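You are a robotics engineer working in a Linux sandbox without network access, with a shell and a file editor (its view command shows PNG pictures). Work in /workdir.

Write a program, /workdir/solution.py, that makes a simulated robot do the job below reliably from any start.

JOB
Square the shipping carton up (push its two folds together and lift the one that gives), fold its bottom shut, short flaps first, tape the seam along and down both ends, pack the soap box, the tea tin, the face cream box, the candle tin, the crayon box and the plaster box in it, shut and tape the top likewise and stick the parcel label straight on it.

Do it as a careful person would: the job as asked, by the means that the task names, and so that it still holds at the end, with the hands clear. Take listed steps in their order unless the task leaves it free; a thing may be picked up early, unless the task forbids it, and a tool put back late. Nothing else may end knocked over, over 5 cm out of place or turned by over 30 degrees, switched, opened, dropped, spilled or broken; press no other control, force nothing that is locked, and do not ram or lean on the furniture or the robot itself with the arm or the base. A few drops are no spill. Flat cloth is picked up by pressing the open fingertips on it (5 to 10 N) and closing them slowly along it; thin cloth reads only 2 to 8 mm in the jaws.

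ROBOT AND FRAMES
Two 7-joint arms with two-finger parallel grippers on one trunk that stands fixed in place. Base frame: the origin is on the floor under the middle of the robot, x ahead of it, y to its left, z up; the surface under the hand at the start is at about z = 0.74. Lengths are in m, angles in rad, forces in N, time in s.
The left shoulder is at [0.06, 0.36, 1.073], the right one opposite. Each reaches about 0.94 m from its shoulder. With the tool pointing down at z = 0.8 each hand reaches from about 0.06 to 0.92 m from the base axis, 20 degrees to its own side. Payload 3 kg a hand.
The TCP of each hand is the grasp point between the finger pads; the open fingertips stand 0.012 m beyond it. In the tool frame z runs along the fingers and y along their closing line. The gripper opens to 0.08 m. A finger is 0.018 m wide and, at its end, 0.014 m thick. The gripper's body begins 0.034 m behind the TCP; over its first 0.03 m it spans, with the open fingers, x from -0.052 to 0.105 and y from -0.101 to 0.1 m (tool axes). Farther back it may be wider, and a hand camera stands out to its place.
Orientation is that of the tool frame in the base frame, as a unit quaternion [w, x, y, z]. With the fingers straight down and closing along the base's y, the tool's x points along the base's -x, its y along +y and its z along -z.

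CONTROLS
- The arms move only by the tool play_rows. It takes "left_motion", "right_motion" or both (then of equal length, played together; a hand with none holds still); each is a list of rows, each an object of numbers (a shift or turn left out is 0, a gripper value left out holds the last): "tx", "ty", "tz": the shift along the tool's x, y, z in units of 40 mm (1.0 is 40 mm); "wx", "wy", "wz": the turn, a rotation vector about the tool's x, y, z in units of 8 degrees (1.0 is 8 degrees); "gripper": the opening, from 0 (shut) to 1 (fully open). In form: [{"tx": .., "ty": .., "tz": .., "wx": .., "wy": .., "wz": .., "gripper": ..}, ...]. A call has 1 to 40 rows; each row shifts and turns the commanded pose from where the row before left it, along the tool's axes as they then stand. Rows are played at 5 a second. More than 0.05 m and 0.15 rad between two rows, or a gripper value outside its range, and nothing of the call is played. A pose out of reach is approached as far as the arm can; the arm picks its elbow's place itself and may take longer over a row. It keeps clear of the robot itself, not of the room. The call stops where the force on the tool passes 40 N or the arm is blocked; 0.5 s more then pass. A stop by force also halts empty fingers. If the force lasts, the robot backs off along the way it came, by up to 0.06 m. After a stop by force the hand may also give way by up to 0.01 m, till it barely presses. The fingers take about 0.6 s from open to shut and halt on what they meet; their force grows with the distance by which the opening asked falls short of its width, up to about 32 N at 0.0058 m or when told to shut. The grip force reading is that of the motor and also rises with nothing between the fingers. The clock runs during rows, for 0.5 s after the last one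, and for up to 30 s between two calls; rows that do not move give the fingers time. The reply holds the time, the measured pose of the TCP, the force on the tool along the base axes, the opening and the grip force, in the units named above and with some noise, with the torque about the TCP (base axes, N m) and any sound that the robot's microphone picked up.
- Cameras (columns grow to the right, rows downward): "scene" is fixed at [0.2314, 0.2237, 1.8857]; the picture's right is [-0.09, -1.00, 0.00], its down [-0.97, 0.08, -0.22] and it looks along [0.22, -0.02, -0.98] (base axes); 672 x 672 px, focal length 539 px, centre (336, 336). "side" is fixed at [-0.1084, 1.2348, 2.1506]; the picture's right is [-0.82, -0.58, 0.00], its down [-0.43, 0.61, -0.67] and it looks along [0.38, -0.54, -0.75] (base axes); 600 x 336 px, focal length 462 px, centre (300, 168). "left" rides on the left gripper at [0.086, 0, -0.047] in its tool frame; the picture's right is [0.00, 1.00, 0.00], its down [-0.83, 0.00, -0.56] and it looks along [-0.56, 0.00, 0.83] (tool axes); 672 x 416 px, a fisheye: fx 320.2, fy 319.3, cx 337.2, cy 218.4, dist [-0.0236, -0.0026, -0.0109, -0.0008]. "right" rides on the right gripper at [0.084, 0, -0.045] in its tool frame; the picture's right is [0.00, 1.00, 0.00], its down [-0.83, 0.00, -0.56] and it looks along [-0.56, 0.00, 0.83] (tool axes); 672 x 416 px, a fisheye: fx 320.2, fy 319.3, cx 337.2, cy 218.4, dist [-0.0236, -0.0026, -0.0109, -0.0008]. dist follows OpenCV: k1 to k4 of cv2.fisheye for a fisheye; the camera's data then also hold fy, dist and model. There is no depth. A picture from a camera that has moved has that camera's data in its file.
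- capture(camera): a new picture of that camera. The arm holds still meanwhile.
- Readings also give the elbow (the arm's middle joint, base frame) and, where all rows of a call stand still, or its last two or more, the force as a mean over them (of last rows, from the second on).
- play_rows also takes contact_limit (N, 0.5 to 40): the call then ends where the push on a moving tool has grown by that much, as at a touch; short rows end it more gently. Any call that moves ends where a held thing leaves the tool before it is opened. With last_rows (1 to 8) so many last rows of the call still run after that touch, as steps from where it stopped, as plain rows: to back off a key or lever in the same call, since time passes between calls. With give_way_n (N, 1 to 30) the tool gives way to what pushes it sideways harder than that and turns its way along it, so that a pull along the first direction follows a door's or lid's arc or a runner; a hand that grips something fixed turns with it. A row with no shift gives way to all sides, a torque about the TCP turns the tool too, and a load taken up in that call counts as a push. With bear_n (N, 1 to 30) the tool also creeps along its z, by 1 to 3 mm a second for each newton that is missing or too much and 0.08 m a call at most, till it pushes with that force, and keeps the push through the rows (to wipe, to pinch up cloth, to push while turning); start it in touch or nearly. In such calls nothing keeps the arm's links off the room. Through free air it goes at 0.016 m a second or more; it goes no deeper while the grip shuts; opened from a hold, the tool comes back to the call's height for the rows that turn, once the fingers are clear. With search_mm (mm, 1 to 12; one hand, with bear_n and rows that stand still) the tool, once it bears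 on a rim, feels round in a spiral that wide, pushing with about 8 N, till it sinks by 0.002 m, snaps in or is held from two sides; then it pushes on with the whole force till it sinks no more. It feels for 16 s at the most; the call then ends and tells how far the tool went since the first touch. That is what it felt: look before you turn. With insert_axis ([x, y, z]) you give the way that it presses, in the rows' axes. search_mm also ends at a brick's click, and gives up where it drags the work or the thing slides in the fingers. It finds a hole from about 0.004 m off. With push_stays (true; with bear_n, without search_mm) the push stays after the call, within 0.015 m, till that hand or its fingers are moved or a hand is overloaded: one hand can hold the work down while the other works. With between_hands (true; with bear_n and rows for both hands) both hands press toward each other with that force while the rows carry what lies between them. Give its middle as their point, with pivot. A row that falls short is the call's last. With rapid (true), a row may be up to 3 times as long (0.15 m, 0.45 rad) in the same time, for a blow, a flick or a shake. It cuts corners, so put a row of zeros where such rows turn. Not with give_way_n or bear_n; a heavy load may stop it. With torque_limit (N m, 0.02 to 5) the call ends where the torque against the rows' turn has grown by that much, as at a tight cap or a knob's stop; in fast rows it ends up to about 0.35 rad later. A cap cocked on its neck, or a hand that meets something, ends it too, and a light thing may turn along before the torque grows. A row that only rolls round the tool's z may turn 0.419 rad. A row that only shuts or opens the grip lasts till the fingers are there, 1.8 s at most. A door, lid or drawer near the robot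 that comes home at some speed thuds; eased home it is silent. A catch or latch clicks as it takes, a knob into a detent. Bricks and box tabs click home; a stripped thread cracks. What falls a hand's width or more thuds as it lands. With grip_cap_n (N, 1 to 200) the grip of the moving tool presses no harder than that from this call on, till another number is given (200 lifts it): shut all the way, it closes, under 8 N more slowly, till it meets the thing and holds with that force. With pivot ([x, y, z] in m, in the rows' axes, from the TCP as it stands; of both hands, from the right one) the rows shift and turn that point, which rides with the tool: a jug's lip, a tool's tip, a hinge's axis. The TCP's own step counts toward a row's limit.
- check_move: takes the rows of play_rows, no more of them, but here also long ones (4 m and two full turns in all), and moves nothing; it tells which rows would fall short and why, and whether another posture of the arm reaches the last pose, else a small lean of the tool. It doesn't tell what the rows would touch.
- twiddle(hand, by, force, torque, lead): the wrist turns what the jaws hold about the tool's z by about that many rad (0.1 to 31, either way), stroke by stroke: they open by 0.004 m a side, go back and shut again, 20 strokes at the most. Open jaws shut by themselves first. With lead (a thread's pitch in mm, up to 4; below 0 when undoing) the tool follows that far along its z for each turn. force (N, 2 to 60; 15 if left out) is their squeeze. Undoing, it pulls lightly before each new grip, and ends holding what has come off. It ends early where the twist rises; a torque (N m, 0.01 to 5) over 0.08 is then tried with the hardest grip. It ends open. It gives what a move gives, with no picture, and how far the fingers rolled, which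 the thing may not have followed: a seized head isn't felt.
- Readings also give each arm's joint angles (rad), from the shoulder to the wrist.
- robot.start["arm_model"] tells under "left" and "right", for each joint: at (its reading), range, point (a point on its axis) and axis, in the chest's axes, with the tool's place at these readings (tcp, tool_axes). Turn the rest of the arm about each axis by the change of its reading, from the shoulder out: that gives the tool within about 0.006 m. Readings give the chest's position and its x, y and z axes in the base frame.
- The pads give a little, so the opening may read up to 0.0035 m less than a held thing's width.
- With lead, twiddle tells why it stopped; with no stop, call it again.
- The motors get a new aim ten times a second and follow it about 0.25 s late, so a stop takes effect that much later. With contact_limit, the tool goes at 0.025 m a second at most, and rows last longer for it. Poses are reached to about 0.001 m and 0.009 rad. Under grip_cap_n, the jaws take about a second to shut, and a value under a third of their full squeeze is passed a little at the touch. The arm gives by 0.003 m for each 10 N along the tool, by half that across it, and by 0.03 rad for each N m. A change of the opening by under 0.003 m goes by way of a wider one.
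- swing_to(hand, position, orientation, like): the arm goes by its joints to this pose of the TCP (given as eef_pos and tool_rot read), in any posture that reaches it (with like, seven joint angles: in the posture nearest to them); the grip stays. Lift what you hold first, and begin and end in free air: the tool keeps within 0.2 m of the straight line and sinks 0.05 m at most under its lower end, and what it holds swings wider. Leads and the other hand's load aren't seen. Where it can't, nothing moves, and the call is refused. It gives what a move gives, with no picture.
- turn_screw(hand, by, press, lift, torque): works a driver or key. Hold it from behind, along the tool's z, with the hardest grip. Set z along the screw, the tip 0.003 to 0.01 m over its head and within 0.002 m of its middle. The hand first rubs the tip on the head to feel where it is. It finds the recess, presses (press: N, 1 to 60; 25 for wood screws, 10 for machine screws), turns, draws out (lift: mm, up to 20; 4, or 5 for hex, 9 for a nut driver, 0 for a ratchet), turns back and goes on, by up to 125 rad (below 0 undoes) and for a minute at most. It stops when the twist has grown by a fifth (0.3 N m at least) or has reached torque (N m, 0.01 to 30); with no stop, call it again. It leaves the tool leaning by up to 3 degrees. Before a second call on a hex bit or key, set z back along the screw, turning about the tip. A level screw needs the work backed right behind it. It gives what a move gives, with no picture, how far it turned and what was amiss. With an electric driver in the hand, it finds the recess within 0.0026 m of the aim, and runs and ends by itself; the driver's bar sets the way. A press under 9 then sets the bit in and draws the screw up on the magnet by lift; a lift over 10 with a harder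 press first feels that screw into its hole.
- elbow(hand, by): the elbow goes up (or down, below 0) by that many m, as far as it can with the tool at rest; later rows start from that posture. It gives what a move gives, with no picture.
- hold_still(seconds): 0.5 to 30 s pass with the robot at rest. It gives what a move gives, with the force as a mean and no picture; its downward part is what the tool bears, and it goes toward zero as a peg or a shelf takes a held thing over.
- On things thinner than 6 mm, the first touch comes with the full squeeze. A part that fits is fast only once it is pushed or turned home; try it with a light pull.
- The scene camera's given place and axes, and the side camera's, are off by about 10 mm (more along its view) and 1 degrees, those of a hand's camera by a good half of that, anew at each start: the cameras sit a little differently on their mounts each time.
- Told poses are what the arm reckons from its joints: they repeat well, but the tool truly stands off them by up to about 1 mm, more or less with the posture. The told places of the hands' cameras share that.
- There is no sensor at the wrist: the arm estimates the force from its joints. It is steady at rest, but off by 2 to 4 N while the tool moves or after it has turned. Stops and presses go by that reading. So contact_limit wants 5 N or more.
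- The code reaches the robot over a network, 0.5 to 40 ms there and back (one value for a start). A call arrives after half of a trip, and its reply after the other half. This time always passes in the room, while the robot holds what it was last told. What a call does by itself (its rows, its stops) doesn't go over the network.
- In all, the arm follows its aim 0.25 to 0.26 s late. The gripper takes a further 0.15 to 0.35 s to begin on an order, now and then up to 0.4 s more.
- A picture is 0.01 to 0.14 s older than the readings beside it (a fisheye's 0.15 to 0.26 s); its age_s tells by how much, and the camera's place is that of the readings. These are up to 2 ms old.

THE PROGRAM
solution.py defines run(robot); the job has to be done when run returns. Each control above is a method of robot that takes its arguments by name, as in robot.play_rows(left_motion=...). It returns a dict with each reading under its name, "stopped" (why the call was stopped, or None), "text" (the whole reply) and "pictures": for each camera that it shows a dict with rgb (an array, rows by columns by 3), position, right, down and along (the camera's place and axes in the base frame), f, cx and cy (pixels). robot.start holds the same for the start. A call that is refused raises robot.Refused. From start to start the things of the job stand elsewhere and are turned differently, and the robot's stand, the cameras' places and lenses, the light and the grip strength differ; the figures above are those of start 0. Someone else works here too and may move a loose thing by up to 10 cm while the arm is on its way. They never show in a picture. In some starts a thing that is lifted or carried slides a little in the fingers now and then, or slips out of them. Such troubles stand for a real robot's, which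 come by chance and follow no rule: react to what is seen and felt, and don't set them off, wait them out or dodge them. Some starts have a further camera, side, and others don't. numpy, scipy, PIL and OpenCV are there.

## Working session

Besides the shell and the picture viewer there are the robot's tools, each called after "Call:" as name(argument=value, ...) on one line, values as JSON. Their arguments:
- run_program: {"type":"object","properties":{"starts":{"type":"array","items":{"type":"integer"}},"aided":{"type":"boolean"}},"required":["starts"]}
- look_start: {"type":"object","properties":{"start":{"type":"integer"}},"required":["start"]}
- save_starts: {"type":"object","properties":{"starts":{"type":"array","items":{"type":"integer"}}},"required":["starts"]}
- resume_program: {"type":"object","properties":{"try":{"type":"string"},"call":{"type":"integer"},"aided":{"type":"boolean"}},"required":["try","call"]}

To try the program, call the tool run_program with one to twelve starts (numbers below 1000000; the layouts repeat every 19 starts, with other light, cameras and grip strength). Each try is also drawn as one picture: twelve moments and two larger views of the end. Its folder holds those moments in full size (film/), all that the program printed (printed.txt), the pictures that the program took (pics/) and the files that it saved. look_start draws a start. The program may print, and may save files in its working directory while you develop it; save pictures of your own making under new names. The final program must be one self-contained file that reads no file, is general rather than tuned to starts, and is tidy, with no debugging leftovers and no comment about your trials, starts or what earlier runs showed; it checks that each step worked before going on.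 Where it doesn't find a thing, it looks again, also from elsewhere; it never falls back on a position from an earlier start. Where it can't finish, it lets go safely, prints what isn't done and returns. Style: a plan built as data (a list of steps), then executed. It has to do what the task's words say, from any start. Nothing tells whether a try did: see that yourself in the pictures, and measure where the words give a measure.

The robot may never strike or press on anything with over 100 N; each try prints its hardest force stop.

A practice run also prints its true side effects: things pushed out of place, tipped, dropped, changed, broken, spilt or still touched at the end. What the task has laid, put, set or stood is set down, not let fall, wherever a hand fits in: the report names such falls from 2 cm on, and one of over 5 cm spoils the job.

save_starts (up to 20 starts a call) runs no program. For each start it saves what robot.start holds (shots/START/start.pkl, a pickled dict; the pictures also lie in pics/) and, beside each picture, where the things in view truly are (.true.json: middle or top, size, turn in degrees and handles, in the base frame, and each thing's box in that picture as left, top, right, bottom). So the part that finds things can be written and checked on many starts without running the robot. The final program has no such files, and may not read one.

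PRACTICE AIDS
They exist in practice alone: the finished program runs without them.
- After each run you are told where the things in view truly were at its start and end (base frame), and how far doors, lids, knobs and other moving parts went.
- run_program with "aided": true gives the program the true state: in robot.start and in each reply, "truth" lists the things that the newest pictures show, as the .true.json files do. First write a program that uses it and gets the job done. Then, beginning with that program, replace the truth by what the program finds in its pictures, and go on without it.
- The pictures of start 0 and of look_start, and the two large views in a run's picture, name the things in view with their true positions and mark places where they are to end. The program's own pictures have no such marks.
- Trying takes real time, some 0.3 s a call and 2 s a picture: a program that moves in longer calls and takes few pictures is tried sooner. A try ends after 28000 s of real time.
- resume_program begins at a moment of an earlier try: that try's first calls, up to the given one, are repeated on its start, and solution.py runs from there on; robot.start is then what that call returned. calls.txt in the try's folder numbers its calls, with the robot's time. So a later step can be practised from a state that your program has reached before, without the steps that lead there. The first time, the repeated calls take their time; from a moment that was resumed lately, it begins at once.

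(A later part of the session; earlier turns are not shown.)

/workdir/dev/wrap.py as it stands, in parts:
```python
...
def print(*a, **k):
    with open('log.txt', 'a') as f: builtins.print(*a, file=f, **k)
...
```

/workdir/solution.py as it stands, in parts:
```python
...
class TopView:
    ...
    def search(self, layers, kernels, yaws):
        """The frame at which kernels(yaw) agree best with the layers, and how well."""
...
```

Call:
run_program(starts=[1033,1014,1017,26], aided=true)

```text
start 1033: the program ran to its end; ended at 125 s after 66 calls; force stops 0; side effects: none; picture: runs/090_start1033/film.png
truly, at the start (base frame, m): shipping carton middle [0.531, 0.157, 0.742], turned -74.0 degrees; soap box middle [0.704, 0.499, 0.758], turned -141.0 degrees; shipping carton inside top [0.488, 0.145, 0.828], turned -74.0 degrees; tea tin middle [0.623, 0.44, 0.765], turned -124.0 degrees; face cream box middle [0.543, 0.381, 0.765], turned -148.0 degrees; candle tin middle [0.653, 0.569, 0.761], turned -179.0 degrees; crayon box middle [0.573, 0.51, 0.754], turned -146.0 degrees; plaster box middle [0.492, 0.451, 0.757], turned -140.0 degrees; parcel label middle [0.61, -0.374, 0.815], turned -102.0 degrees; shipping carton back bottom flap middle [0.486, -0.032, 0.752], turned to 0.0 degrees (shut 90.0, open 0.0); shipping carton back wall middle [0.577, -0.007, 0.752], turned to 178.0 degrees (shut 90.0, open 0.0); shipping carton front bottom flap middle [0.441, 0.132, 0.742], turned to 0.0 degrees (shut 90.0, open 0.0); shipping carton left bottom flap middle [0.435, 0.167, 0.749], turned to 0.0 degrees (shut 90.0, open 0.0); shipping carton left wall middle [0.522, 0.191, 0.749], turned to 2.0 degrees (shut 90.0, open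 0.0); shipping carton back top flap middle [0.667, 0.018, 0.752], turned to 0.0 degrees (shut 90.0, open 0.0); shipping carton front top flap middle [0.621, 0.182, 0.742], turned to 0.0 degrees (shut 90.0, open 0.0)
truly, at the end (base frame, m): shipping carton middle [0.376, 0.134, 0.876], turned -90.0 degrees; soap box middle [0.704, 0.499, 0.758], turned -141.0 degrees; shipping carton inside top [0.463, 0.135, 0.921], turned -90.0 degrees; tea tin middle [0.623, 0.44, 0.765], turned -124.0 degrees; face cream box middle [0.543, 0.381, 0.765], turned -148.0 degrees; candle tin middle [0.653, 0.569, 0.761], turned -179.0 degrees; crayon box middle [0.573, 0.51, 0.754], turned -146.0 degrees; plaster box middle [0.492, 0.451, 0.757], turned -140.0 degrees; parcel label middle [0.61, -0.374, 0.815], turned -102.0 degrees; shipping carton left bottom flap middle [0.462, 0.255, 0.966], turned to 0.0 degrees (shut 90.0, open 0.0); shipping carton right bottom flap middle [0.464, 0.011, 0.966], turned to 0.0 degrees (shut 90.0, open 0.0); shipping carton front bottom flap middle [0.376, 0.134, 0.97], turned to 0.2 degrees (shut 90.0, open 0.0); shipping carton back bottom flap middle [0.55, 0.132, 0.97], turned to 0.0 degrees (shut 90.0, open 0.0); shipping carton left wall middle [0.462, 0.255, 0.876], turned to 88.8 degrees (shut 90.0, open 0.0); shipping carton right wall middle [0.464, 0.011, 0.876], turned to 88.8 degrees (shut 90.0, open 0.0); shipping carton back wall middle [0.55, 0.132, 0.876], turned to 91.2 degrees (shut 90.0, open 0.0)
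truly, parts that move: shipping carton back bottom flap turns from 90 (shut) to 0 (open) degrees: 0 at the start, 0 to 0 on the way, 0 at the end; shipping carton back wall turns from 90 (shut) to 0 (open) degrees: 178 at the start, 45 to 178 on the way, 91.2 at the end; shipping carton front bottom flap turns from 90 (shut) to 0 (open) degrees: 0 at the start, 0 to 0.2 on the way, 0.2 at the end; shipping carton left bottom flap turns from 90 (shut) to 0 (open) degrees: 0 at the start, 0 to 0 on the way, 0 at the end; shipping carton left wall turns from 90 (shut) to 0 (open) degrees: 2 at the start, 2 to 135 on the way, 88.8 at the end; shipping carton back top flap turns from 90 (shut) to 0 (open) degrees: 0 at the start, 0 to 0 on the way, 0 at the end; shipping carton front top flap turns from 90 (shut) to 0 (open) degrees: 0 at the start, 0 to 0 on the way, 0 at the end; shipping carton left top flap turns from 90 (shut) to 0 (open) degrees: 0 at the start, 0 to 0 on the way, 0 at the end
flaws [] left 0

start 1014: the program ran to its end; ended at 123 s after 66 calls; force stops 0; side effects: none; picture: runs/090_start1014/film.png
truly, at the start (base frame, m): shipping carton middle [0.531, 0.157, 0.742], turned -74.0 degrees; soap box middle [0.704, 0.499, 0.758], turned -141.0 degrees; shipping carton inside top [0.488, 0.145, 0.828], turned -74.0 degrees; tea tin middle [0.623, 0.44, 0.765], turned -124.0 degrees; face cream box middle [0.543, 0.381, 0.765], turned -148.0 degrees; candle tin middle [0.653, 0.569, 0.761], turned -179.0 degrees; crayon box middle [0.573, 0.51, 0.754], turned -146.0 degrees; plaster box middle [0.492, 0.451, 0.757], turned -140.0 degrees; parcel label middle [0.61, -0.374, 0.815], turned -102.0 degrees; shipping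 carton back top flap middle [0.667, 0.018, 0.752], turned to 0.0 degrees (shut 90.0, open 0.0); carton leaflet middle [0.846, -0.057, 0.873], turned -93.0 degrees; shipping carton back wall middle [0.577, -0.007, 0.752], turned to 178.0 degrees (shut 90.0, open 0.0); shipping carton back bottom flap middle [0.486, -0.032, 0.752], turned to 0.0 degrees (shut 90.0, open 0.0); shipping carton right bottom flap middle [0.5, -0.065, 0.745], turned to -0.0 degrees (shut 90.0, open 0.0); shipping carton front top flap middle [0.621, 0.182, 0.742], turned to 0.0 degrees (shut 90.0, open 0.0); blue tape gun middle [0.542, -0.2, 0.769], turned 1.0 degrees
truly, at the end (base frame, m): shipping carton middle [0.376, 0.137, 0.876], turned -90.0 degrees; soap box middle [0.704, 0.499, 0.758], turned -141.0 degrees; shipping carton inside top [0.463, 0.137, 0.921], turned -90.0 degrees; tea tin middle [0.623, 0.44, 0.765], turned -124.0 degrees; face cream box middle [0.543, 0.381, 0.765], turned -148.0 degrees; candle tin middle [0.653, 0.569, 0.761], turned -179.0 degrees; crayon box middle [0.573, 0.51, 0.754], turned -146.0 degrees; plaster box middle [0.492, 0.451, 0.757], turned -140.0 degrees; parcel label middle [0.61, -0.374, 0.815], turned -102.0 degrees; shipping carton left bottom flap middle [0.463, 0.255, 0.966], turned to 0.0 degrees (shut 90.0, open 0.0); shipping carton right bottom flap middle [0.463, 0.012, 0.966], turned to 0.0 degrees (shut 90.0, open 0.0); shipping carton front bottom flap middle [0.376, 0.137, 0.97], turned to 0.1 degrees (shut 90.0, open 0.0); shipping carton back bottom flap middle [0.55, 0.13, 0.97], turned to 0.0 degrees (shut 90.0, open 0.0); shipping carton left wall middle [0.463, 0.255, 0.876], turned to 87.7 degrees (shut 90.0, open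 0.0); shipping carton right wall middle [0.463, 0.012, 0.876], turned to 87.7 degrees (shut 90.0, open 0.0); shipping carton back wall middle [0.55, 0.13, 0.876], turned to 92.3 degrees (shut 90.0, open 0.0)
truly, parts that move: shipping carton back top flap turns from 90 (shut) to 0 (open) degrees: 0 at the start, 0 to 0 on the way, 0 at the end; shipping carton back wall turns from 90 (shut) to 0 (open) degrees: 178 at the start, 45 to 178 on the way, 92.3 at the end; shipping carton back bottom flap turns from 90 (shut) to 0 (open) degrees: 0 at the start, 0 to 0 on the way, 0 at the end; shipping carton right bottom flap turns from 90 (shut) to 0 (open) degrees: -0 at the start, -0 to -0 on the way, 0 at the end; shipping carton front top flap turns from 90 (shut) to 0 (open) degrees: 0 at the start, 0 to 0.1 on the way, 0.1 at the end; shipping carton front bottom flap turns from 90 (shut) to 0 (open) degrees: 0 at the start, 0 to 0.1 on the way, 0.1 at the end; shipping carton left wall turns from 90 (shut) to 0 (open) degrees: 2 at the start, 2 to 100.9 on the way, 87.7 at the end; shipping carton left top flap turns from 90 (shut) to 0 (open) degrees: 0 at the start, 0 to 0 on the way, 0 at the end
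flaws [] left 0

start 1017: the program ran to its end; ended at 116 s after 63 calls; force stops 0; side effects: none; picture: runs/090_start1017/film.png
truly, at the start (base frame, m): shipping carton middle [0.53, 0.096, 0.742], turned -68.0 degrees; soap box middle [0.579, 0.421, 0.758], turned 17.0 degrees; shipping carton inside top [0.488, 0.079, 0.828], turned -68.0 degrees; tea tin middle [0.676, 0.446, 0.765], turned 34.0 degrees; face cream box middle [0.773, 0.47, 0.765], turned 10.0 degrees; candle tin middle [0.6, 0.338, 0.761], turned -21.0 degrees; crayon box middle [0.697, 0.362, 0.754], turned 12.0 degrees; plaster box middle [0.794, 0.387, 0.757], turned 18.0 degrees; parcel label middle [0.575, -0.427, 0.815], turned -89.0 degrees; shipping carton back bottom flap middle [0.507, -0.097, 0.752], turned to 0.0 degrees (shut 90.0, open 0.0); shipping carton back wall middle [0.594, -0.062, 0.752], turned to 178.0 degrees (shut 90.0, open 0.0); shipping carton front bottom flap middle [0.443, 0.06, 0.742], turned to 0.0 degrees (shut 90.0, open 0.0); shipping carton left bottom flap middle [0.433, 0.094, 0.749], turned to 0.0 degrees (shut 90.0, open 0.0); shipping carton left wall middle [0.517, 0.128, 0.749], turned to 2.0 degrees (shut 90.0, open 0.0); shipping carton back top flap middle [0.681, -0.026, 0.752], turned to 0.0 degrees (shut 90.0, open 0.0); blue tape gun middle [0.566, -0.269, 0.769], turned 2.0 degrees
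truly, at the end (base frame, m): shipping carton middle [0.375, 0.095, 0.876], turned -90.0 degrees; soap box middle [0.579, 0.421, 0.758], turned 17.0 degrees; shipping carton inside top [0.462, 0.095, 0.921], turned -90.0 degrees; tea tin middle [0.676, 0.446, 0.765], turned 34.0 degrees; face cream box middle [0.773, 0.47, 0.765], turned 10.0 degrees; candle tin middle [0.6, 0.338, 0.761], turned -21.0 degrees; crayon box middle [0.697, 0.362, 0.754], turned 12.0 degrees; plaster box middle [0.794, 0.387, 0.757], turned 18.0 degrees; parcel label middle [0.575, -0.427, 0.815], turned -89.0 degrees; shipping carton left bottom flap middle [0.462, 0.218, 0.966], turned to 0.0 degrees (shut 90.0, open 0.0); shipping carton right bottom flap middle [0.462, -0.026, 0.966], turned to 0.0 degrees (shut 90.0, open 0.0); shipping carton front bottom flap middle [0.376, 0.095, 0.97], turned to 0.1 degrees (shut 90.0, open 0.0); shipping carton back bottom flap middle [0.549, 0.097, 0.97], turned to 0.0 degrees (shut 90.0, open 0.0); shipping carton left wall middle [0.462, 0.218, 0.876], turned to 90.6 degrees (shut 90.0, open 0.0); shipping carton right wall middle [0.462, -0.026, 0.876], turned to 90.6 degrees (shut 90.0, open 0.0); shipping carton back wall middle [0.549, 0.097, 0.876], turned to 89.4 degrees (shut 90.0, open 0.0)
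truly, parts that move: shipping carton back bottom flap turns from 90 (shut) to 0 (open) degrees: 0 at the start, 0 to 0 on the way, 0 at the end; shipping carton back wall turns from 90 (shut) to 0 (open) degrees: 178 at the start, 45 to 178 on the way, 89.4 at the end; shipping carton front bottom flap turns from 90 (shut) to 0 (open) degrees: 0 at the start, 0 to 0.1 on the way, 0.1 at the end; shipping carton left bottom flap turns from 90 (shut) to 0 (open) degrees: 0 at the start, 0 to 0 on the way, 0 at the end; shipping carton left wall turns from 90 (shut) to 0 (open) degrees: 2 at the start, 2 to 135 on the way, 90.6 at the end; shipping carton back top flap turns from 90 (shut) to 0 (open) degrees: 0 at the start, 0 to 0 on the way, 0 at the end; shipping carton left top flap turns from 90 (shut) to 0 (open) degrees: 0 at the start, 0 to 0 on the way, 0 at the end; shipping carton front top flap turns from 90 (shut) to 0 (open) degrees: 0 at the start, 0 to 0.1 on the way, 0.1 at the end
flaws [] left 0

start 26: the program ran to its end; ended at 124 s after 66 calls; force stops 0; side effects: none; picture: runs/090_start26/film.png
truly, at the start (base frame, m): shipping carton middle [0.531, 0.157, 0.742], turned -74.0 degrees; soap box middle [0.704, 0.499, 0.758], turned -141.0 degrees; shipping carton inside top [0.488, 0.145, 0.828], turned -74.0 degrees; tea tin middle [0.623, 0.44, 0.765], turned -124.0 degrees; face cream box middle [0.543, 0.381, 0.765], turned -148.0 degrees; candle tin middle [0.653, 0.569, 0.761], turned -179.0 degrees; crayon box middle [0.573, 0.51, 0.754], turned -146.0 degrees; plaster box middle [0.492, 0.451, 0.757], turned -140.0 degrees; parcel label middle [0.61, -0.374, 0.815], turned -102.0 degrees; picking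 tray middle [0.598, 0.475, 0.747], turned -144.0 degrees; shipping carton back bottom flap middle [0.486, -0.032, 0.752], turned to 0.0 degrees (shut 90.0, open 0.0); shipping carton front bottom flap middle [0.441, 0.132, 0.742], turned to 0.0 degrees (shut 90.0, open 0.0); shipping carton left bottom flap middle [0.435, 0.167, 0.749], turned to 0.0 degrees (shut 90.0, open 0.0); shipping carton back wall middle [0.577, -0.007, 0.752], turned to 178.0 degrees (shut 90.0, open 0.0); shipping carton left wall middle [0.522, 0.191, 0.749], turned to 2.0 degrees (shut 90.0, open 0.0); shipping carton back top flap middle [0.667, 0.018, 0.752], turned to 0.0 degrees (shut 90.0, open 0.0)
truly, at the end (base frame, m): shipping carton middle [0.376, 0.134, 0.876], turned -90.0 degrees; soap box middle [0.704, 0.499, 0.758], turned -141.0 degrees; shipping carton inside top [0.463, 0.134, 0.921], turned -90.0 degrees; tea tin middle [0.623, 0.44, 0.765], turned -124.0 degrees; face cream box middle [0.543, 0.381, 0.765], turned -148.0 degrees; candle tin middle [0.653, 0.569, 0.761], turned -179.0 degrees; crayon box middle [0.573, 0.51, 0.754], turned -146.0 degrees; plaster box middle [0.492, 0.451, 0.757], turned -140.0 degrees; parcel label middle [0.61, -0.374, 0.815], turned -102.0 degrees; shipping carton left bottom flap middle [0.463, 0.255, 0.966], turned to 0.0 degrees (shut 90.0, open 0.0); shipping carton right bottom flap middle [0.463, 0.011, 0.966], turned to 0.0 degrees (shut 90.0, open 0.0); shipping carton front bottom flap middle [0.376, 0.134, 0.97], turned to 0.1 degrees (shut 90.0, open 0.0); shipping carton back bottom flap middle [0.549, 0.132, 0.97], turned to 0.0 degrees (shut 90.0, open 0.0); shipping carton left wall middle [0.463, 0.255, 0.876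], turned to 89.3 degrees (shut 90.0, open 0.0); shipping carton right wall middle [0.463, 0.011, 0.876], turned to 89.3 degrees (shut 90.0, open 0.0); shipping carton back wall middle [0.549, 0.132, 0.876], turned to 90.7 degrees (shut 90.0, open 0.0)
truly, parts that move: shipping carton back bottom flap turns from 90 (shut) to 0 (open) degrees: 0 at the start, 0 to 0 on the way, 0 at the end; shipping carton front bottom flap turns from 90 (shut) to 0 (open) degrees: 0 at the start, 0 to 0.1 on the way, 0.1 at the end; shipping carton left bottom flap turns from 90 (shut) to 0 (open) degrees: 0 at the start, 0 to 0 on the way, 0 at the end; shipping carton back wall turns from 90 (shut) to 0 (open) degrees: 178 at the start, 45 to 178 on the way, 90.7 at the end; shipping carton left wall turns from 90 (shut) to 0 (open) degrees: 2 at the start, 2 to 135 on the way, 89.3 at the end; shipping carton back top flap turns from 90 (shut) to 0 (open) degrees: 0 at the start, 0 to 0 on the way, 0 at the end; shipping carton left top flap turns from 90 (shut) to 0 (open) degrees: 0 at the start, 0 to 0 on the way, 0 at the end; shipping carton right bottom flap turns from 90 (shut) to 0 (open) degrees: -0 at the start, -0 to -0 on the way, 0 at the end
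flaws [] left 0
```

```bash
cd /workdir; for f in runs/090*/log.txt; do awk '/== 3 square/{s=1} /== 4 /{s=0} s&&(/play(1[589]|20) .*L\(.*R\(/||/blue/){print substr(FILENAME,15,4), $0}' $f | cut -c1-200; done
```

```text
1014   #39 play15 t=68.6 L(0.448,0.290,0.754) F(-3,12,1) o30.4 d(-0,4,0) R(0.487,-0.090,0.767) F(3,-12,0) o80.0 d(2,-6,-1) |  
1014   #43 play19 t=80.9 L(0.447,0.295,0.757) F(-2,5,2) o30.4 R(0.472,0.061,0.920) F(1,-3,4) o80.0 | lw=101 C=471,117,742,-84,0 
1017   #36 play15 t=59.3 L(0.513,0.232,0.754) F(0,15,2) o30.0 d(-1,5,0) R(0.522,-0.150,0.766) F(0,-13,2) o80.0 d(2,-7,-1) |  
1017   #40 play19 t=71.7 L(0.512,0.237,0.756) F(1,5,2) o30.0 R(0.519,0.001,0.920) F(0,-2,3) o80.0 d(1,-2,0) | lw=100 C=516,59,742,-89,0 
1033   #39 play15 t=68.0 L(0.437,0.287,0.754) F(-1,13,-2) o30.0 d(-0,4,0) R(0.485,-0.091,0.766) F(1,-13,-2) o80.1 d(2,-6,-1) |  
1033   #43 play19 t=80.4 L(0.437,0.292,0.757) F(0,4,-1) o30.0 R(0.466,0.060,0.919) F(-2,-5,2) o80.0 | lw=101 C=473,117,742,-83,0 
26/l   #39 play15 t=68.7 L(0.447,0.291,0.754) F(-1,14,-0) o30.1 d(0,4,1) R(0.484,-0.090,0.766) F(2,-14,0) o80.1 d(2,-7,-2) |  
26/l   #43 play19 t=81.0 L(0.446,0.296,0.756) F(-1,4,0) o30.1 R(0.469,0.062,0.919) F(-1,-4,1) o80.1 | lw=101 C=470,118,742,-84,0 
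```

```bash
cd /workdir; ./build; cp -r src bak/src_2125; awk 'length>120' solution.py | wc -l; python3 - <<'E'
import ast,re,collections,tokenize
src=open('solution.py').read(); t=ast.parse(src)
uses=collections.Counter(n.id if isinstance(n,ast.Name) else n.attr for n in ast.walk(t) if isinstance(n,(ast.Name,ast.Attribute)) and isinstance(n.ctx,ast.Load))
d=[n.name for n in ast.walk(t) if isinstance(n,(ast.FunctionDef,ast.ClassDef))]+[x.id for n in t.body if isinstance(n,ast.Assign) for g in n.targets for x in ast.walk(g) if isinstance(x,ast.Name)]+[a.asname or a.name for n in t.body if isinstance(n,(ast.Import,ast.ImportFrom)) for a in n.names]
print('unused',[x for x in d if not uses[x] and not x.startswith('__')])
for f in ast.walk(t):
    if isinstance(f,ast.FunctionDef):
        st={n.id for n in ast.walk(f) if isinstance(n,ast.Name) and isinstance(n.ctx,ast.Store)}; ld={n.id for n in ast.walk(f) if isinstance(n,ast.Name) and isinstance(n.ctx,ast.Load)}
        if st-ld-{'_'}: print(f.name,st-ld-{'_'})
print([l.strip() for l in src.splitlines() if re.search(r'\b(trial|debug|TODO|truth|layout|earlier run|practice|pickle)\b|open\(',l,re.I)])
E
sed -n 1,24p solution.py; grep -n "^PLAN" -B26 -A22 solution.py | cut -d- -f2- | cut -c1-125
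```

```text
2668 solution.py
0
unused ['run']
[]
"""Sets up a flat shipping carton, tapes its bottom, packs it, tapes its top and labels it.

The file has four parts: geometry, motion (Arm, Rig), sight (View, Eyes) and the job, whose
steps are listed in PLAN at the end.  Poses are 4 x 4 matrices in the base frame, lengths are
in metres, and angles are in degrees except for joint angles.
"""
import itertools
import math
from collections import Counter, namedtuple
from contextlib import suppress

import cv2
import numpy as np
from scipy.ndimage import maximum_filter1d
from scipy.optimize import least_squares
from scipy.spatial.transform import Rotation

# ---------------------------------------------------------------------------- geometry

X, Y, Z = np.eye(3)
HANDS = ("left", "right")
inv, norm = np.linalg.inv, np.linalg.norm


        rig.rise("left")

    def check_label(self):
        label = inv(self.see_carton().frame) @ self.locate("label", self.seen_label, self.label_place(), *HANDS)
        if abs(wrap(yaw_of(label), 180)) > 6 or abs(label[1, 3]) > (WIDTH - LABEL_WIDTH) / 2 + 2 * CARD:
            self.flaws.append("get the label straight on the top")


# ---------------------------------------------------------------------------- the plan

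# After a trouble the work goes on from so many steps back; the hand named in keeps holds on meanwhile.
Step = namedtuple("Step", "title action arguments back keeps", defaults=[(), 0, None])
TRIES = 6


def shutting(part, depth):
    return [Step(f"fold the {part}'s short flaps", Job.fold_short, (depth,)),
            Step(f"fold the {part}'s long flaps", Job.fold_long),
            Step(f"see that the {part} is shut", Job.see_seam, back=1),
            Step("take the tape gun", Job.take_gun, back=1, keeps="left"),
            Step(f"start the tape on the {part}'s far end", Job.start_tape, back=2, keeps="left"),
            Step(f"tape the {part}'s seam and near end", Job.run_tape),
            Step("put the tape gun back", Job.return_gun, keeps="right"),
            Step(f"check the {part}'s tape", Job.check_tape, (part,), back=6)]


2615:PLAN = [
    Step("find the things", Job.survey),
    Step("make room for taping", Job.nudge_leaflet),
    Step("make room round the flat carton", Job.lay_out),
    Step("square the carton up", Job.square, back=1),
    Step("turn its bottom up", Job.upturn),
    Step("bring it into the tape gun's reach", Job.bring),
    *shutting("bottom", 128),
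    Step("turn the carton upright", Job.turn_upright),
    Step("bring it into the tape gun's reach", Job.bring),
    Step("spread the top's short flaps", Job.spread, (SHORT,)),
    Step("spread the top's long flaps", Job.spread, (LONG,)),
    *(Step(f"pack the {item.name}", Job.pack, (item,)) for item in ITEMS),
    Step("set the top's short flaps upright", Job.gather, (SHORT, 30)),
    Step("set the top's long flaps upright", Job.gather, (LONG, 0)),
    *shutting("top", 120),
    Step("take the label", Job.take_label, keeps="right"),
    Step("hold it straight over the carton", Job.offer_label, back=1, keeps="right"),
    Step("lay it on the carton", Job.lay_label, keeps="right"),
    Step("press the label down", Job.press_label),
    Step("check the label", Job.check_label, back=3),
]
```

Call:
run_program(starts=[1034,1035,1036,1037,1038,1039,1040,1041,1042,1043,1044,1052])

```text
start 1034: the program ran to its end; ended at 842 s after 512 calls; force stops 0; side effects: none; picture: runs/091_start1034/film.png
truly, at the start (base frame, m): shipping carton middle [0.512, 0.142, 0.742], turned -85.0 degrees; soap box middle [0.451, 0.469, 0.758], turned 17.0 degrees; shipping carton inside top [0.468, 0.138, 0.828], turned -85.0 degrees; tea tin middle [0.548, 0.493, 0.765], turned 34.0 degrees; face cream box middle [0.645, 0.516, 0.765], turned 10.0 degrees; candle tin middle [0.471, 0.385, 0.761], turned -21.0 degrees; crayon box middle [0.568, 0.409, 0.754], turned 12.0 degrees; plaster box middle [0.665, 0.433, 0.757], turned 18.0 degrees; parcel label middle [0.589, -0.378, 0.815], turned -85.0 degrees; shipping carton left bottom flap middle [0.42, 0.169, 0.749], turned to 0.0 degrees (shut 90.0, open 0.0); picking tray middle [0.558, 0.451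, 0.747], turned 14.0 degrees; shipping carton left wall middle [0.509, 0.177, 0.749], turned to 2.0 degrees (shut 90.0, open 0.0); shipping carton back top flap middle [0.62, -0.019, 0.752], turned to 0.0 degrees (shut 90.0, open 0.0); shipping carton front bottom flap middle [0.419, 0.134, 0.742], turned to 0.0 degrees (shut 90.0, open 0.0); shipping carton back wall middle [0.527, -0.027, 0.752], turned to 178.0 degrees (shut 90.0, open 0.0); carton leaflet middle [0.864, 0.066, 0.873], turned -94.0 degrees
truly, at the end (base frame, m): shipping carton middle [0.419, 0.211, 0.792], turned 9.0 degrees; soap box middle [0.525, 0.105, 0.761], turned 99.0 degrees; shipping carton inside top [0.433, 0.126, 0.748], turned 9.0 degrees; tea tin middle [0.514, 0.182, 0.768], turned 50.0 degrees; face cream box middle [0.35, 0.156, 0.768], turned -7.0 degrees; candle tin middle [0.427, 0.165, 0.76], turned 92.0 degrees; crayon box middle [0.351, 0.076, 0.757], turned 99.0 degrees; plaster box middle [0.438, 0.09, 0.756], turned 99.0 degrees; parcel label middle [0.436, 0.082, 0.845], turned -80.0 degrees; shipping carton front top flap middle [0.426, 0.169, 0.843], turned to 90.1 degrees (shut 90.0, open 0.0); shipping carton left top flap middle [0.356, 0.113, 0.839], turned to 89.9 degrees (shut 90.0, open 0.0); shipping carton back top flap middle [0.442, 0.083, 0.843], turned to 90.1 degrees (shut 90.0, open 0.0); shipping carton right top flap middle [0.511, 0.138, 0.839], turned to 89.9 degrees (shut 90.0, open 0.0); shipping carton back wall middle [0.449, 0.04, 0.792], turned to 90.6 degrees (shut 90.0, open 0.0); shipping carton left wall middle [0.314, 0.105, 0.792], turned to 89.4 degrees (shut 90.0, open 0.0); shipping carton right wall middle [0.554, 0.146, 0.792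], turned to 89.4 degrees (shut 90.0, open 0.0)
truly, parts that move: shipping carton left bottom flap turns from 90 (shut) to 0 (open) degrees: 0 at the start, 0 to 124.7 on the way, 89.7 at the end; shipping carton left wall turns from 90 (shut) to 0 (open) degrees: 2 at the start, 2 to 135 on the way, 89.4 at the end; shipping carton back top flap turns from 90 (shut) to 0 (open) degrees: 0 at the start, -86.2 to 90.3 on the way, 90.1 at the end; shipping carton front bottom flap turns from 90 (shut) to 0 (open) degrees: 0 at the start, -2.1 to 90.3 on the way, 90 at the end; shipping carton back wall turns from 90 (shut) to 0 (open) degrees: 178 at the start, 45 to 178 on the way, 90.6 at the end; shipping carton back bottom flap turns from 90 (shut) to 0 (open) degrees: 0 at the start, -1.1 to 90.3 on the way, 90 at the end; shipping carton front top flap turns from 90 (shut) to 0 (open) degrees: 0 at the start, -87.8 to 90.3 on the way, 90.1 at the end; shipping carton left top flap turns from 90 (shut) to 0 (open) degrees: 0 at the start, -89.1 to 113.6 on the way, 89.9 at the end
The parcel is packed, taped and labelled.

start 1035: the program ran to its end; ended at 890 s after 547 calls; force stops 0; side effects: none; picture: runs/091_start1035/film.png
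truly, at the start (base frame, m): shipping carton middle [0.456, 0.244, 0.742], turned -77.0 degrees; soap box middle [0.59, 0.54, 0.758], turned 12.0 degrees; shipping carton inside top [0.413, 0.234, 0.828], turned -77.0 degrees; tea tin middle [0.689, 0.556, 0.765], turned 29.0 degrees; face cream box middle [0.788, 0.573, 0.765], turned 5.0 degrees; candle tin middle [0.604, 0.455, 0.761], turned -26.0 degrees; crayon box middle [0.703, 0.472, 0.754], turned 7.0 degrees; plaster box middle [0.801, 0.488, 0.757], turned 13.0 degrees; parcel label middle [0.528, -0.365, 0.815], turned -91.0 degrees; shipping carton back wall middle [0.494, 0.078, 0.752], turned to 178.0 degrees (shut 90.0, open 0.0); shipping carton left wall middle [0.448, 0.278, 0.749], turned to 2.0 degrees (shut 90.0, open 0.0); shipping carton back bottom flap middle [0.403, 0.057, 0.752], turned to 0.0 degrees (shut 90.0, open 0.0); shipping carton left bottom flap middle [0.36, 0.258, 0.749], turned to 0.0 degrees (shut 90.0, open 0.0); shipping carton back top flap middle [0.586, 0.099, 0.752], turned to 0.0 degrees (shut 90.0, open 0.0); shipping carton left top flap middle [0.536, 0.298, 0.749], turned to 0.0 degrees (shut 90.0, open 0.0); shipping carton front bottom flap middle [0.365, 0.223, 0.742], turned to 0.0 degrees (shut 90.0, open 0.0)
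truly, at the end (base frame, m): shipping carton middle [0.372, 0.212, 0.792], turned 13.0 degrees; soap box middle [0.486, 0.11, 0.761], turned 102.0 degrees; shipping carton inside top [0.392, 0.128, 0.748], turned 13.0 degrees; tea tin middle [0.472, 0.19, 0.768], turned 38.0 degrees; face cream box middle [0.3, 0.148, 0.768], turned -1.0 degrees; candle tin middle [0.387, 0.165, 0.76], turned -28.0 degrees; crayon box middle [0.316, 0.071, 0.757], turned -78.0 degrees; plaster box middle [0.403, 0.09, 0.756], turned -77.0 degrees; parcel label middle [0.4, 0.087, 0.845], turned -77.0 degrees; shipping carton front top flap middle [0.382, 0.17, 0.843], turned to 90.1 degrees (shut 90.0, open 0.0); shipping carton left top flap middle [0.317, 0.112, 0.839], turned to 89.9 degrees (shut 90.0, open 0.0); shipping carton back top flap middle [0.405, 0.086, 0.843], turned to 90.1 degrees (shut 90.0, open 0.0); shipping carton right top flap middle [0.471, 0.145, 0.839], turned to 89.9 degrees (shut 90.0, open 0.0); shipping carton back wall middle [0.415, 0.044, 0.792], turned to 91.5 degrees (shut 90.0, open 0.0); shipping carton left wall middle [0.275, 0.101, 0.792], turned to 88.5 degrees (shut 90.0, open 0.0); shipping carton right wall middle [0.512, 0.155, 0.792], turned to 88.5 degrees (shut 90.0, open 0.0)
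truly, parts that move: shipping carton back wall turns from 90 (shut) to 0 (open) degrees: 178 at the start, 45 to 178 on the way, 91.5 at the end; shipping carton left wall turns from 90 (shut) to 0 (open) degrees: 2 at the start, 2 to 135 on the way, 88.5 at the end; shipping carton back bottom flap turns from 90 (shut) to 0 (open) degrees: 0 at the start, -1.3 to 90.3 on the way, 90 at the end; shipping carton left bottom flap turns from 90 (shut) to 0 (open) degrees: 0 at the start, 0 to 125.9 on the way, 89.7 at the end; shipping carton back top flap turns from 90 (shut) to 0 (open) degrees: 0 at the start, -87 to 90.3 on the way, 90.1 at the end; shipping carton left top flap turns from 90 (shut) to 0 (open) degrees: 0 at the start, -89.2 to 117.6 on the way, 89.9 at the end; shipping carton front bottom flap turns from 90 (shut) to 0 (open) degrees: 0 at the start, -1.5 to 90.3 on the way, 90 at the end; shipping carton front top flap turns from 90 (shut) to 0 (open) degrees: 0 at the start, -86.9 to 90.3 on the way, 90.1 at the end
Trouble in the step 'pack the plaster box': the plaster box is not between the fingers
The parcel is packed, taped and labelled.

start 1036: the program ran to its end; ended at 897 s after 555 calls; force stops 0; side effects: none; picture: runs/091_start1036/film.png
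truly, at the start (base frame, m): shipping carton middle [0.53, 0.096, 0.742], turned -68.0 degrees; soap box middle [0.579, 0.421, 0.758], turned 17.0 degrees; shipping carton inside top [0.488, 0.079, 0.828], turned -68.0 degrees; tea tin middle [0.676, 0.446, 0.765], turned 34.0 degrees; face cream box middle [0.773, 0.47, 0.765], turned 10.0 degrees; candle tin middle [0.6, 0.338, 0.761], turned -21.0 degrees; crayon box middle [0.697, 0.362, 0.754], turned 12.0 degrees; plaster box middle [0.794, 0.387, 0.757], turned 18.0 degrees; parcel label middle [0.575, -0.427, 0.815], turned -89.0 degrees; shipping carton back bottom flap middle [0.507, -0.097, 0.752], turned to 0.0 degrees (shut 90.0, open 0.0); shipping carton front bottom flap middle [0.443, 0.06, 0.742], turned to 0.0 degrees (shut 90.0, open 0.0); shipping carton left bottom flap middle [0.433, 0.094, 0.749], turned to 0.0 degrees (shut 90.0, open 0.0); shipping carton left wall middle [0.517, 0.128, 0.749], turned to 2.0 degrees (shut 90.0, open 0.0); shipping carton back wall middle [0.594, -0.062, 0.752], turned to 178.0 degrees (shut 90.0, open 0.0); shipping carton left top flap middle [0.6, 0.162, 0.749], turned to 0.0 degrees (shut 90.0, open 0.0); picking tray middle [0.687, 0.404, 0.747], turned 14.0 degrees
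truly, at the end (base frame, m): shipping carton middle [0.436, 0.181, 0.792], turned 7.0 degrees; soap box middle [0.535, 0.066, 0.761], turned 96.0 degrees; shipping carton inside top [0.446, 0.095, 0.748], turned 7.0 degrees; tea tin middle [0.529, 0.147, 0.768], turned 50.0 degrees; face cream box middle [0.354, 0.129, 0.768], turned -9.0 degrees; candle tin middle [0.441, 0.134, 0.76], turned -15.0 degrees; crayon box middle [0.362, 0.048, 0.757], turned 96.0 degrees; plaster box middle [0.449, 0.057, 0.756], turned 96.0 degrees; parcel label middle [0.444, 0.054, 0.845], turned -83.0 degrees; shipping carton front top flap middle [0.441, 0.138, 0.843], turned to 90.1 degrees (shut 90.0, open 0.0); shipping carton back top flap middle [0.454, 0.052, 0.843], turned to 90.2 degrees (shut 90.0, open 0.0); shipping carton left top flap middle [0.369, 0.086, 0.839], turned to 89.9 degrees (shut 90.0, open 0.0); shipping carton back wall middle [0.459, 0.009, 0.792], turned to 90.9 degrees (shut 90.0, open 0.0); shipping carton right top flap middle [0.526, 0.104, 0.839], turned to 89.9 degrees (shut 90.0, open 0.0); shipping carton left wall middle [0.327, 0.081, 0.792], turned to 89.1 degrees (shut 90.0, open 0.0); shipping carton left bottom flap middle [0.369, 0.086, 0.745], turned to 89.7 degrees (shut 90.0, open 0.0)
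truly, parts that move: shipping carton back bottom flap turns from 90 (shut) to 0 (open) degrees: 0 at the start, -1.2 to 90.3 on the way, 90 at the end; shipping carton front bottom flap turns from 90 (shut) to 0 (open) degrees: 0 at the start, -0.4 to 90.3 on the way, 90 at the end; shipping carton left bottom flap turns from 90 (shut) to 0 (open) degrees: 0 at the start, 0 to 124.5 on the way, 89.7 at the end; shipping carton left wall turns from 90 (shut) to 0 (open) degrees: 2 at the start, 2 to 135 on the way, 89.1 at the end; shipping carton back wall turns from 90 (shut) to 0 (open) degrees: 178 at the start, 45 to 178 on the way, 90.9 at the end; shipping carton left top flap turns from 90 (shut) to 0 (open) degrees: 0 at the start, -89.8 to 116.3 on the way, 89.9 at the end; shipping carton front top flap turns from 90 (shut) to 0 (open) degrees: 0 at the start, -87.1 to 90.3 on the way, 90.1 at the end; shipping carton back top flap turns from 90 (shut) to 0 (open) degrees: 0 at the start, -86.6 to 90.3 on the way, 90.2 at the end
Trouble in the step 'pack the soap box': the soap box is not between the fingers
The parcel is packed, taped and labelled.

start 1037: the program ran to its end; ended at 848 s after 521 calls; force stops 0; side effects: none; picture: runs/091_start1037/film.png
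truly, at the start (base frame, m): shipping carton middle [0.617, 0.268, 0.742], turned -90.0 degrees; soap box middle [0.74, 0.682, 0.758], turned -112.0 degrees; shipping carton inside top [0.573, 0.267, 0.828], turned -90.0 degrees; tea tin middle [0.698, 0.591, 0.765], turned -95.0 degrees; face cream box middle [0.656, 0.5, 0.765], turned -119.0 degrees; candle tin middle [0.662, 0.718, 0.761], turned -150.0 degrees; crayon box middle [0.62, 0.627, 0.754], turned -117.0 degrees; plaster box middle [0.578, 0.536, 0.757], turned -111.0 degrees; parcel label middle [0.598, -0.27, 0.815], turned -105.0 degrees; shipping carton back bottom flap middle [0.525, 0.097, 0.752], turned to 0.0 degrees (shut 90.0, open 0.0); shipping carton right bottom flap middle [0.529, 0.062, 0.745], turned to -0.0 degrees (shut 90.0, open 0.0); shipping carton back wall middle [0.618, 0.098, 0.752], turned to 178.0 degrees (shut 90.0, open 0.0); shipping carton front bottom flap middle [0.523, 0.267, 0.742], turned to 0.0 degrees (shut 90.0, open 0.0); blue tape gun middle [0.578, -0.095, 0.769], turned -2.0 degrees; shipping carton left bottom flap middle [0.527, 0.302, 0.749], turned to 0.0 degrees (shut 90.0, open 0.0); shipping carton back top flap middle [0.712, 0.098, 0.752], turned to 0.0 degrees (shut 90.0, open 0.0)
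truly, at the end (base frame, m): shipping carton middle [0.47, 0.191, 0.792], turned 4.0 degrees; soap box middle [0.563, 0.071, 0.761], turned -88.0 degrees; shipping carton inside top [0.476, 0.105, 0.748], turned 4.0 degrees; tea tin middle [0.561, 0.15, 0.768], turned -88.0 degrees; face cream box middle [0.385, 0.139, 0.768], turned -100.0 degrees; candle tin middle [0.473, 0.14, 0.76], turned -148.0 degrees; crayon box middle [0.39, 0.059, 0.757], turned -83.0 degrees; plaster box middle [0.476, 0.064, 0.756], turned -87.0 degrees; parcel label middle [0.471, 0.067, 0.845], turned -87.0 degrees; shipping carton front top flap middle [0.473, 0.148, 0.843], turned to 90.1 degrees (shut 90.0, open 0.0); shipping carton back top flap middle [0.48, 0.061, 0.843], turned to 90.1 degrees (shut 90.0, open 0.0); shipping carton left top flap middle [0.398, 0.1, 0.839], turned to 89.9 degrees (shut 90.0, open 0.0); shipping carton back wall middle [0.483, 0.018, 0.792], turned to 90.6 degrees (shut 90.0, open 0.0); shipping carton left wall middle [0.355, 0.097, 0.792], turned to 89.4 degrees (shut 90.0, open 0.0); shipping carton right top flap middle [0.555, 0.109, 0.839], turned to 89.9 degrees (shut 90.0, open 0.0); shipping carton left bottom flap middle [0.398, 0.1, 0.745], turned to 89.7 degrees (shut 90.0, open 0.0)
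truly, parts that move: shipping carton back bottom flap turns from 90 (shut) to 0 (open) degrees: 0 at the start, -1.1 to 90.3 on the way, 90 at the end; shipping carton right bottom flap turns from 90 (shut) to 0 (open) degrees: -0 at the start, -0 to 124.4 on the way, 89.7 at the end; shipping carton back wall turns from 90 (shut) to 0 (open) degrees: 178 at the start, 45 to 178 on the way, 90.6 at the end; shipping carton front bottom flap turns from 90 (shut) to 0 (open) degrees: 0 at the start, 0 to 90.3 on the way, 90 at the end; shipping carton left bottom flap turns from 90 (shut) to 0 (open) degrees: 0 at the start, 0 to 126.9 on the way, 89.7 at the end; shipping carton back top flap turns from 90 (shut) to 0 (open) degrees: 0 at the start, -85.8 to 90.3 on the way, 90.1 at the end; shipping carton left wall turns from 90 (shut) to 0 (open) degrees: 2 at the start, 2 to 100.9 on the way, 89.4 at the end; shipping carton left top flap turns from 90 (shut) to 0 (open) degrees: 0 at the start, -90.5 to 116.1 on the way, 89.9 at the end
The parcel is packed, taped and labelled.

start 1038: the program ran to its end; ended at 801 s after 488 calls; force stops 0; side effects: none; picture: runs/091_start1038/film.png
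truly, at the start (base frame, m): shipping carton middle [0.573, 0.151, 0.742], turned -93.0 degrees; soap box middle [0.839, 0.377, 0.758], turned 170.0 degrees; shipping carton inside top [0.529, 0.153, 0.828], turned -93.0 degrees; tea tin middle [0.741, 0.399, 0.765], turned -173.0 degrees; face cream box middle [0.644, 0.421, 0.765], turned 163.0 degrees; candle tin middle [0.858, 0.461, 0.761], turned 132.0 degrees; crayon box middle [0.76, 0.483, 0.754], turned 165.0 degrees; plaster box middle [0.663, 0.505, 0.757], turned 171.0 degrees; parcel label middle [0.641, -0.369, 0.815], turned -101.0 degrees; shipping carton back bottom flap middle [0.47, -0.014, 0.752], turned to 0.0 degrees (shut 90.0, open 0.0); shipping carton back wall middle [0.563, -0.019, 0.752], turned to 178.0 degrees (shut 90.0, open 0.0); picking tray middle [0.751, 0.441, 0.747], turned 167.0 degrees; shipping carton left bottom flap middle [0.486, 0.191, 0.749], turned to 0.0 degrees (shut 90.0, open 0.0); shipping carton left wall middle [0.575, 0.186, 0.749], turned to 2.0 degrees (shut 90.0, open 0.0); shipping carton front bottom flap middle [0.48, 0.156, 0.742], turned to 0.0 degrees (shut 90.0, open 0.0); blue tape gun middle [0.586, -0.202, 0.769], turned -9.0 degrees
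truly, at the end (base frame, m): shipping carton middle [0.488, 0.172, 0.792], turned 5.0 degrees; soap box middle [0.581, 0.06, 0.761], turned 94.0 degrees; shipping carton inside top [0.494, 0.086, 0.748], turned 5.0 degrees; tea tin middle [0.58, 0.133, 0.768], turned -166.0 degrees; face cream box middle [0.403, 0.118, 0.768], turned 171.0 degrees; candle tin middle [0.49, 0.123, 0.76], turned 152.0 degrees; crayon box middle [0.41, 0.044, 0.757], turned 94.0 degrees; plaster box middle [0.498, 0.051, 0.756], turned 95.0 degrees; parcel label middle [0.491, 0.043, 0.845], turned -86.0 degrees; shipping carton front top flap middle [0.491, 0.129, 0.843], turned to 90.1 degrees (shut 90.0, open 0.0); shipping carton back top flap middle [0.502, 0.042, 0.843], turned to 90.1 degrees (shut 90.0, open 0.0); shipping carton left top flap middle [0.418, 0.08, 0.839], turned to 89.9 degrees (shut 90.0, open 0.0); shipping carton back wall middle [0.506, -0.001, 0.792], turned to 91.5 degrees (shut 90.0, open 0.0); shipping carton left wall middle [0.375, 0.076, 0.792], turned to 88.5 degrees (shut 90.0, open 0.0); shipping carton right top flap middle [0.575, 0.091, 0.839], turned to 89.9 degrees (shut 90.0, open 0.0); shipping carton left bottom flap middle [0.418, 0.08, 0.745], turned to 89.7 degrees (shut 90.0, open 0.0)
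truly, parts that move: shipping carton back bottom flap turns from 90 (shut) to 0 (open) degrees: 0 at the start, -1.4 to 90.3 on the way, 90 at the end; shipping carton back wall turns from 90 (shut) to 0 (open) degrees: 178 at the start, 45 to 178 on the way, 91.5 at the end; shipping carton left bottom flap turns from 90 (shut) to 0 (open) degrees: 0 at the start, 0 to 125.3 on the way, 89.7 at the end; shipping carton left wall turns from 90 (shut) to 0 (open) degrees: 2 at the start, 2 to 135 on the way, 88.5 at the end; shipping carton front bottom flap turns from 90 (shut) to 0 (open) degrees: 0 at the start, -1.4 to 90.3 on the way, 90 at the end; shipping carton back top flap turns from 90 (shut) to 0 (open) degrees: 0 at the start, -87.3 to 90.3 on the way, 90.1 at the end; shipping carton front top flap turns from 90 (shut) to 0 (open) degrees: 0 at the start, -86.8 to 90.3 on the way, 90.1 at the end; shipping carton left top flap turns from 90 (shut) to 0 (open) degrees: 0 at the start, -90.1 to 116.3 on the way, 89.9 at the end
The parcel is packed, taped and labelled.

start 1039: the program ran to its end; ended at 1006 s after 642 calls; force stops 0; side effects: none; picture: runs/091_start1039/film.png
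truly, at the start (base frame, m): shipping carton middle [0.583, 0.21, 0.742], turned -90.0 degrees; soap box middle [0.805, 0.63, 0.758], turned -57.0 degrees; shipping carton inside top [0.538, 0.21, 0.828], turned -90.0 degrees; tea tin middle [0.855, 0.544, 0.765], turned -40.0 degrees; face cream box middle [0.905, 0.458, 0.765], turned -64.0 degrees; candle tin middle [0.73, 0.587, 0.761], turned -95.0 degrees; crayon box middle [0.781, 0.501, 0.754], turned -62.0 degrees; plaster box middle [0.831, 0.414, 0.757], turned -56.0 degrees; parcel label middle [0.632, -0.33, 0.815], turned -90.0 degrees; shipping carton back bottom flap middle [0.489, 0.04, 0.752], turned to 0.0 degrees (shut 90.0, open 0.0); shipping carton back wall middle [0.583, 0.04, 0.752], turned to 178.0 degrees (shut 90.0, open 0.0); blue tape gun middle [0.598, -0.174, 0.769], turned 0.0 degrees; shipping carton back top flap middle [0.677, 0.04, 0.752], turned to 0.0 degrees (shut 90.0, open 0.0); shipping carton left bottom flap middle [0.493, 0.245, 0.749], turned to 0.0 degrees (shut 90.0, open 0.0); shipping carton front bottom flap middle [0.489, 0.21, 0.742], turned to 0.0 degrees (shut 90.0, open 0.0); shipping carton left wall middle [0.583, 0.245, 0.749], turned to 2.0 degrees (shut 90.0, open 0.0)
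truly, at the end (base frame, m): shipping carton middle [0.539, 0.136, 0.792], turned -3.0 degrees; soap box middle [0.618, 0.005, 0.761], turned -94.0 degrees; shipping carton inside top [0.534, 0.049, 0.748], turned -3.0 degrees; tea tin middle [0.623, 0.083, 0.768], turned -17.0 degrees; face cream box middle [0.448, 0.093, 0.768], turned -17.0 degrees; candle tin middle [0.535, 0.085, 0.76], turned -99.0 degrees; crayon box middle [0.443, 0.014, 0.757], turned -92.0 degrees; plaster box middle [0.531, 0.01, 0.756], turned 86.0 degrees; parcel label middle [0.526, 0.008, 0.845], turned -93.0 degrees; shipping carton back top flap middle [0.533, 0.005, 0.843], turned to 90.1 degrees (shut 90.0, open 0.0); shipping carton front top flap middle [0.537, 0.093, 0.843], turned to 90.1 degrees (shut 90.0, open 0.0); shipping carton left top flap middle [0.456, 0.053, 0.839], turned to 89.9 degrees (shut 90.0, open 0.0); shipping carton back wall middle [0.531, -0.038, 0.792], turned to 90.3 degrees (shut 90.0, open 0.0); shipping carton left wall middle [0.413, 0.055, 0.792], turned to 89.7 degrees (shut 90.0, open 0.0); shipping carton right top flap middle [0.613, 0.045, 0.839], turned to 89.9 degrees (shut 90.0, open 0.0); shipping carton back bottom flap middle [0.533, 0.005, 0.742], turned to 90.0 degrees (shut 90.0, open 0.0)
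truly, parts that move: shipping carton back bottom flap turns from 90 (shut) to 0 (open) degrees: 0 at the start, -1.3 to 90.3 on the way, 90 at the end; shipping carton back wall turns from 90 (shut) to 0 (open) degrees: 178 at the start, 45 to 178 on the way, 90.3 at the end; shipping carton back top flap turns from 90 (shut) to 0 (open) degrees: 0 at the start, -85.9 to 90.3 on the way, 90.1 at the end; shipping carton left bottom flap turns from 90 (shut) to 0 (open) degrees: 0 at the start, 0 to 122.3 on the way, 89.7 at the end; shipping carton front bottom flap turns from 90 (shut) to 0 (open) degrees: 0 at the start, -1.5 to 90.3 on the way, 90 at the end; shipping carton left wall turns from 90 (shut) to 0 (open) degrees: 2 at the start, 2 to 135 on the way, 89.7 at the end; shipping carton front top flap turns from 90 (shut) to 0 (open) degrees: 0 at the start, -87 to 90.3 on the way, 90.1 at the end; shipping carton left top flap turns from 90 (shut) to 0 (open) degrees: 0 at the start, -89.2 to 115.2 on the way, 89.9 at the end
Trouble in the step 'pack the plaster box': stopped in row 7 (left hand): the held thing left the tool; the commanded pose is now the measured one
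Trouble in the step 'pack the plaster box': the plaster box is not between the fingers
The parcel is packed, taped and labelled.

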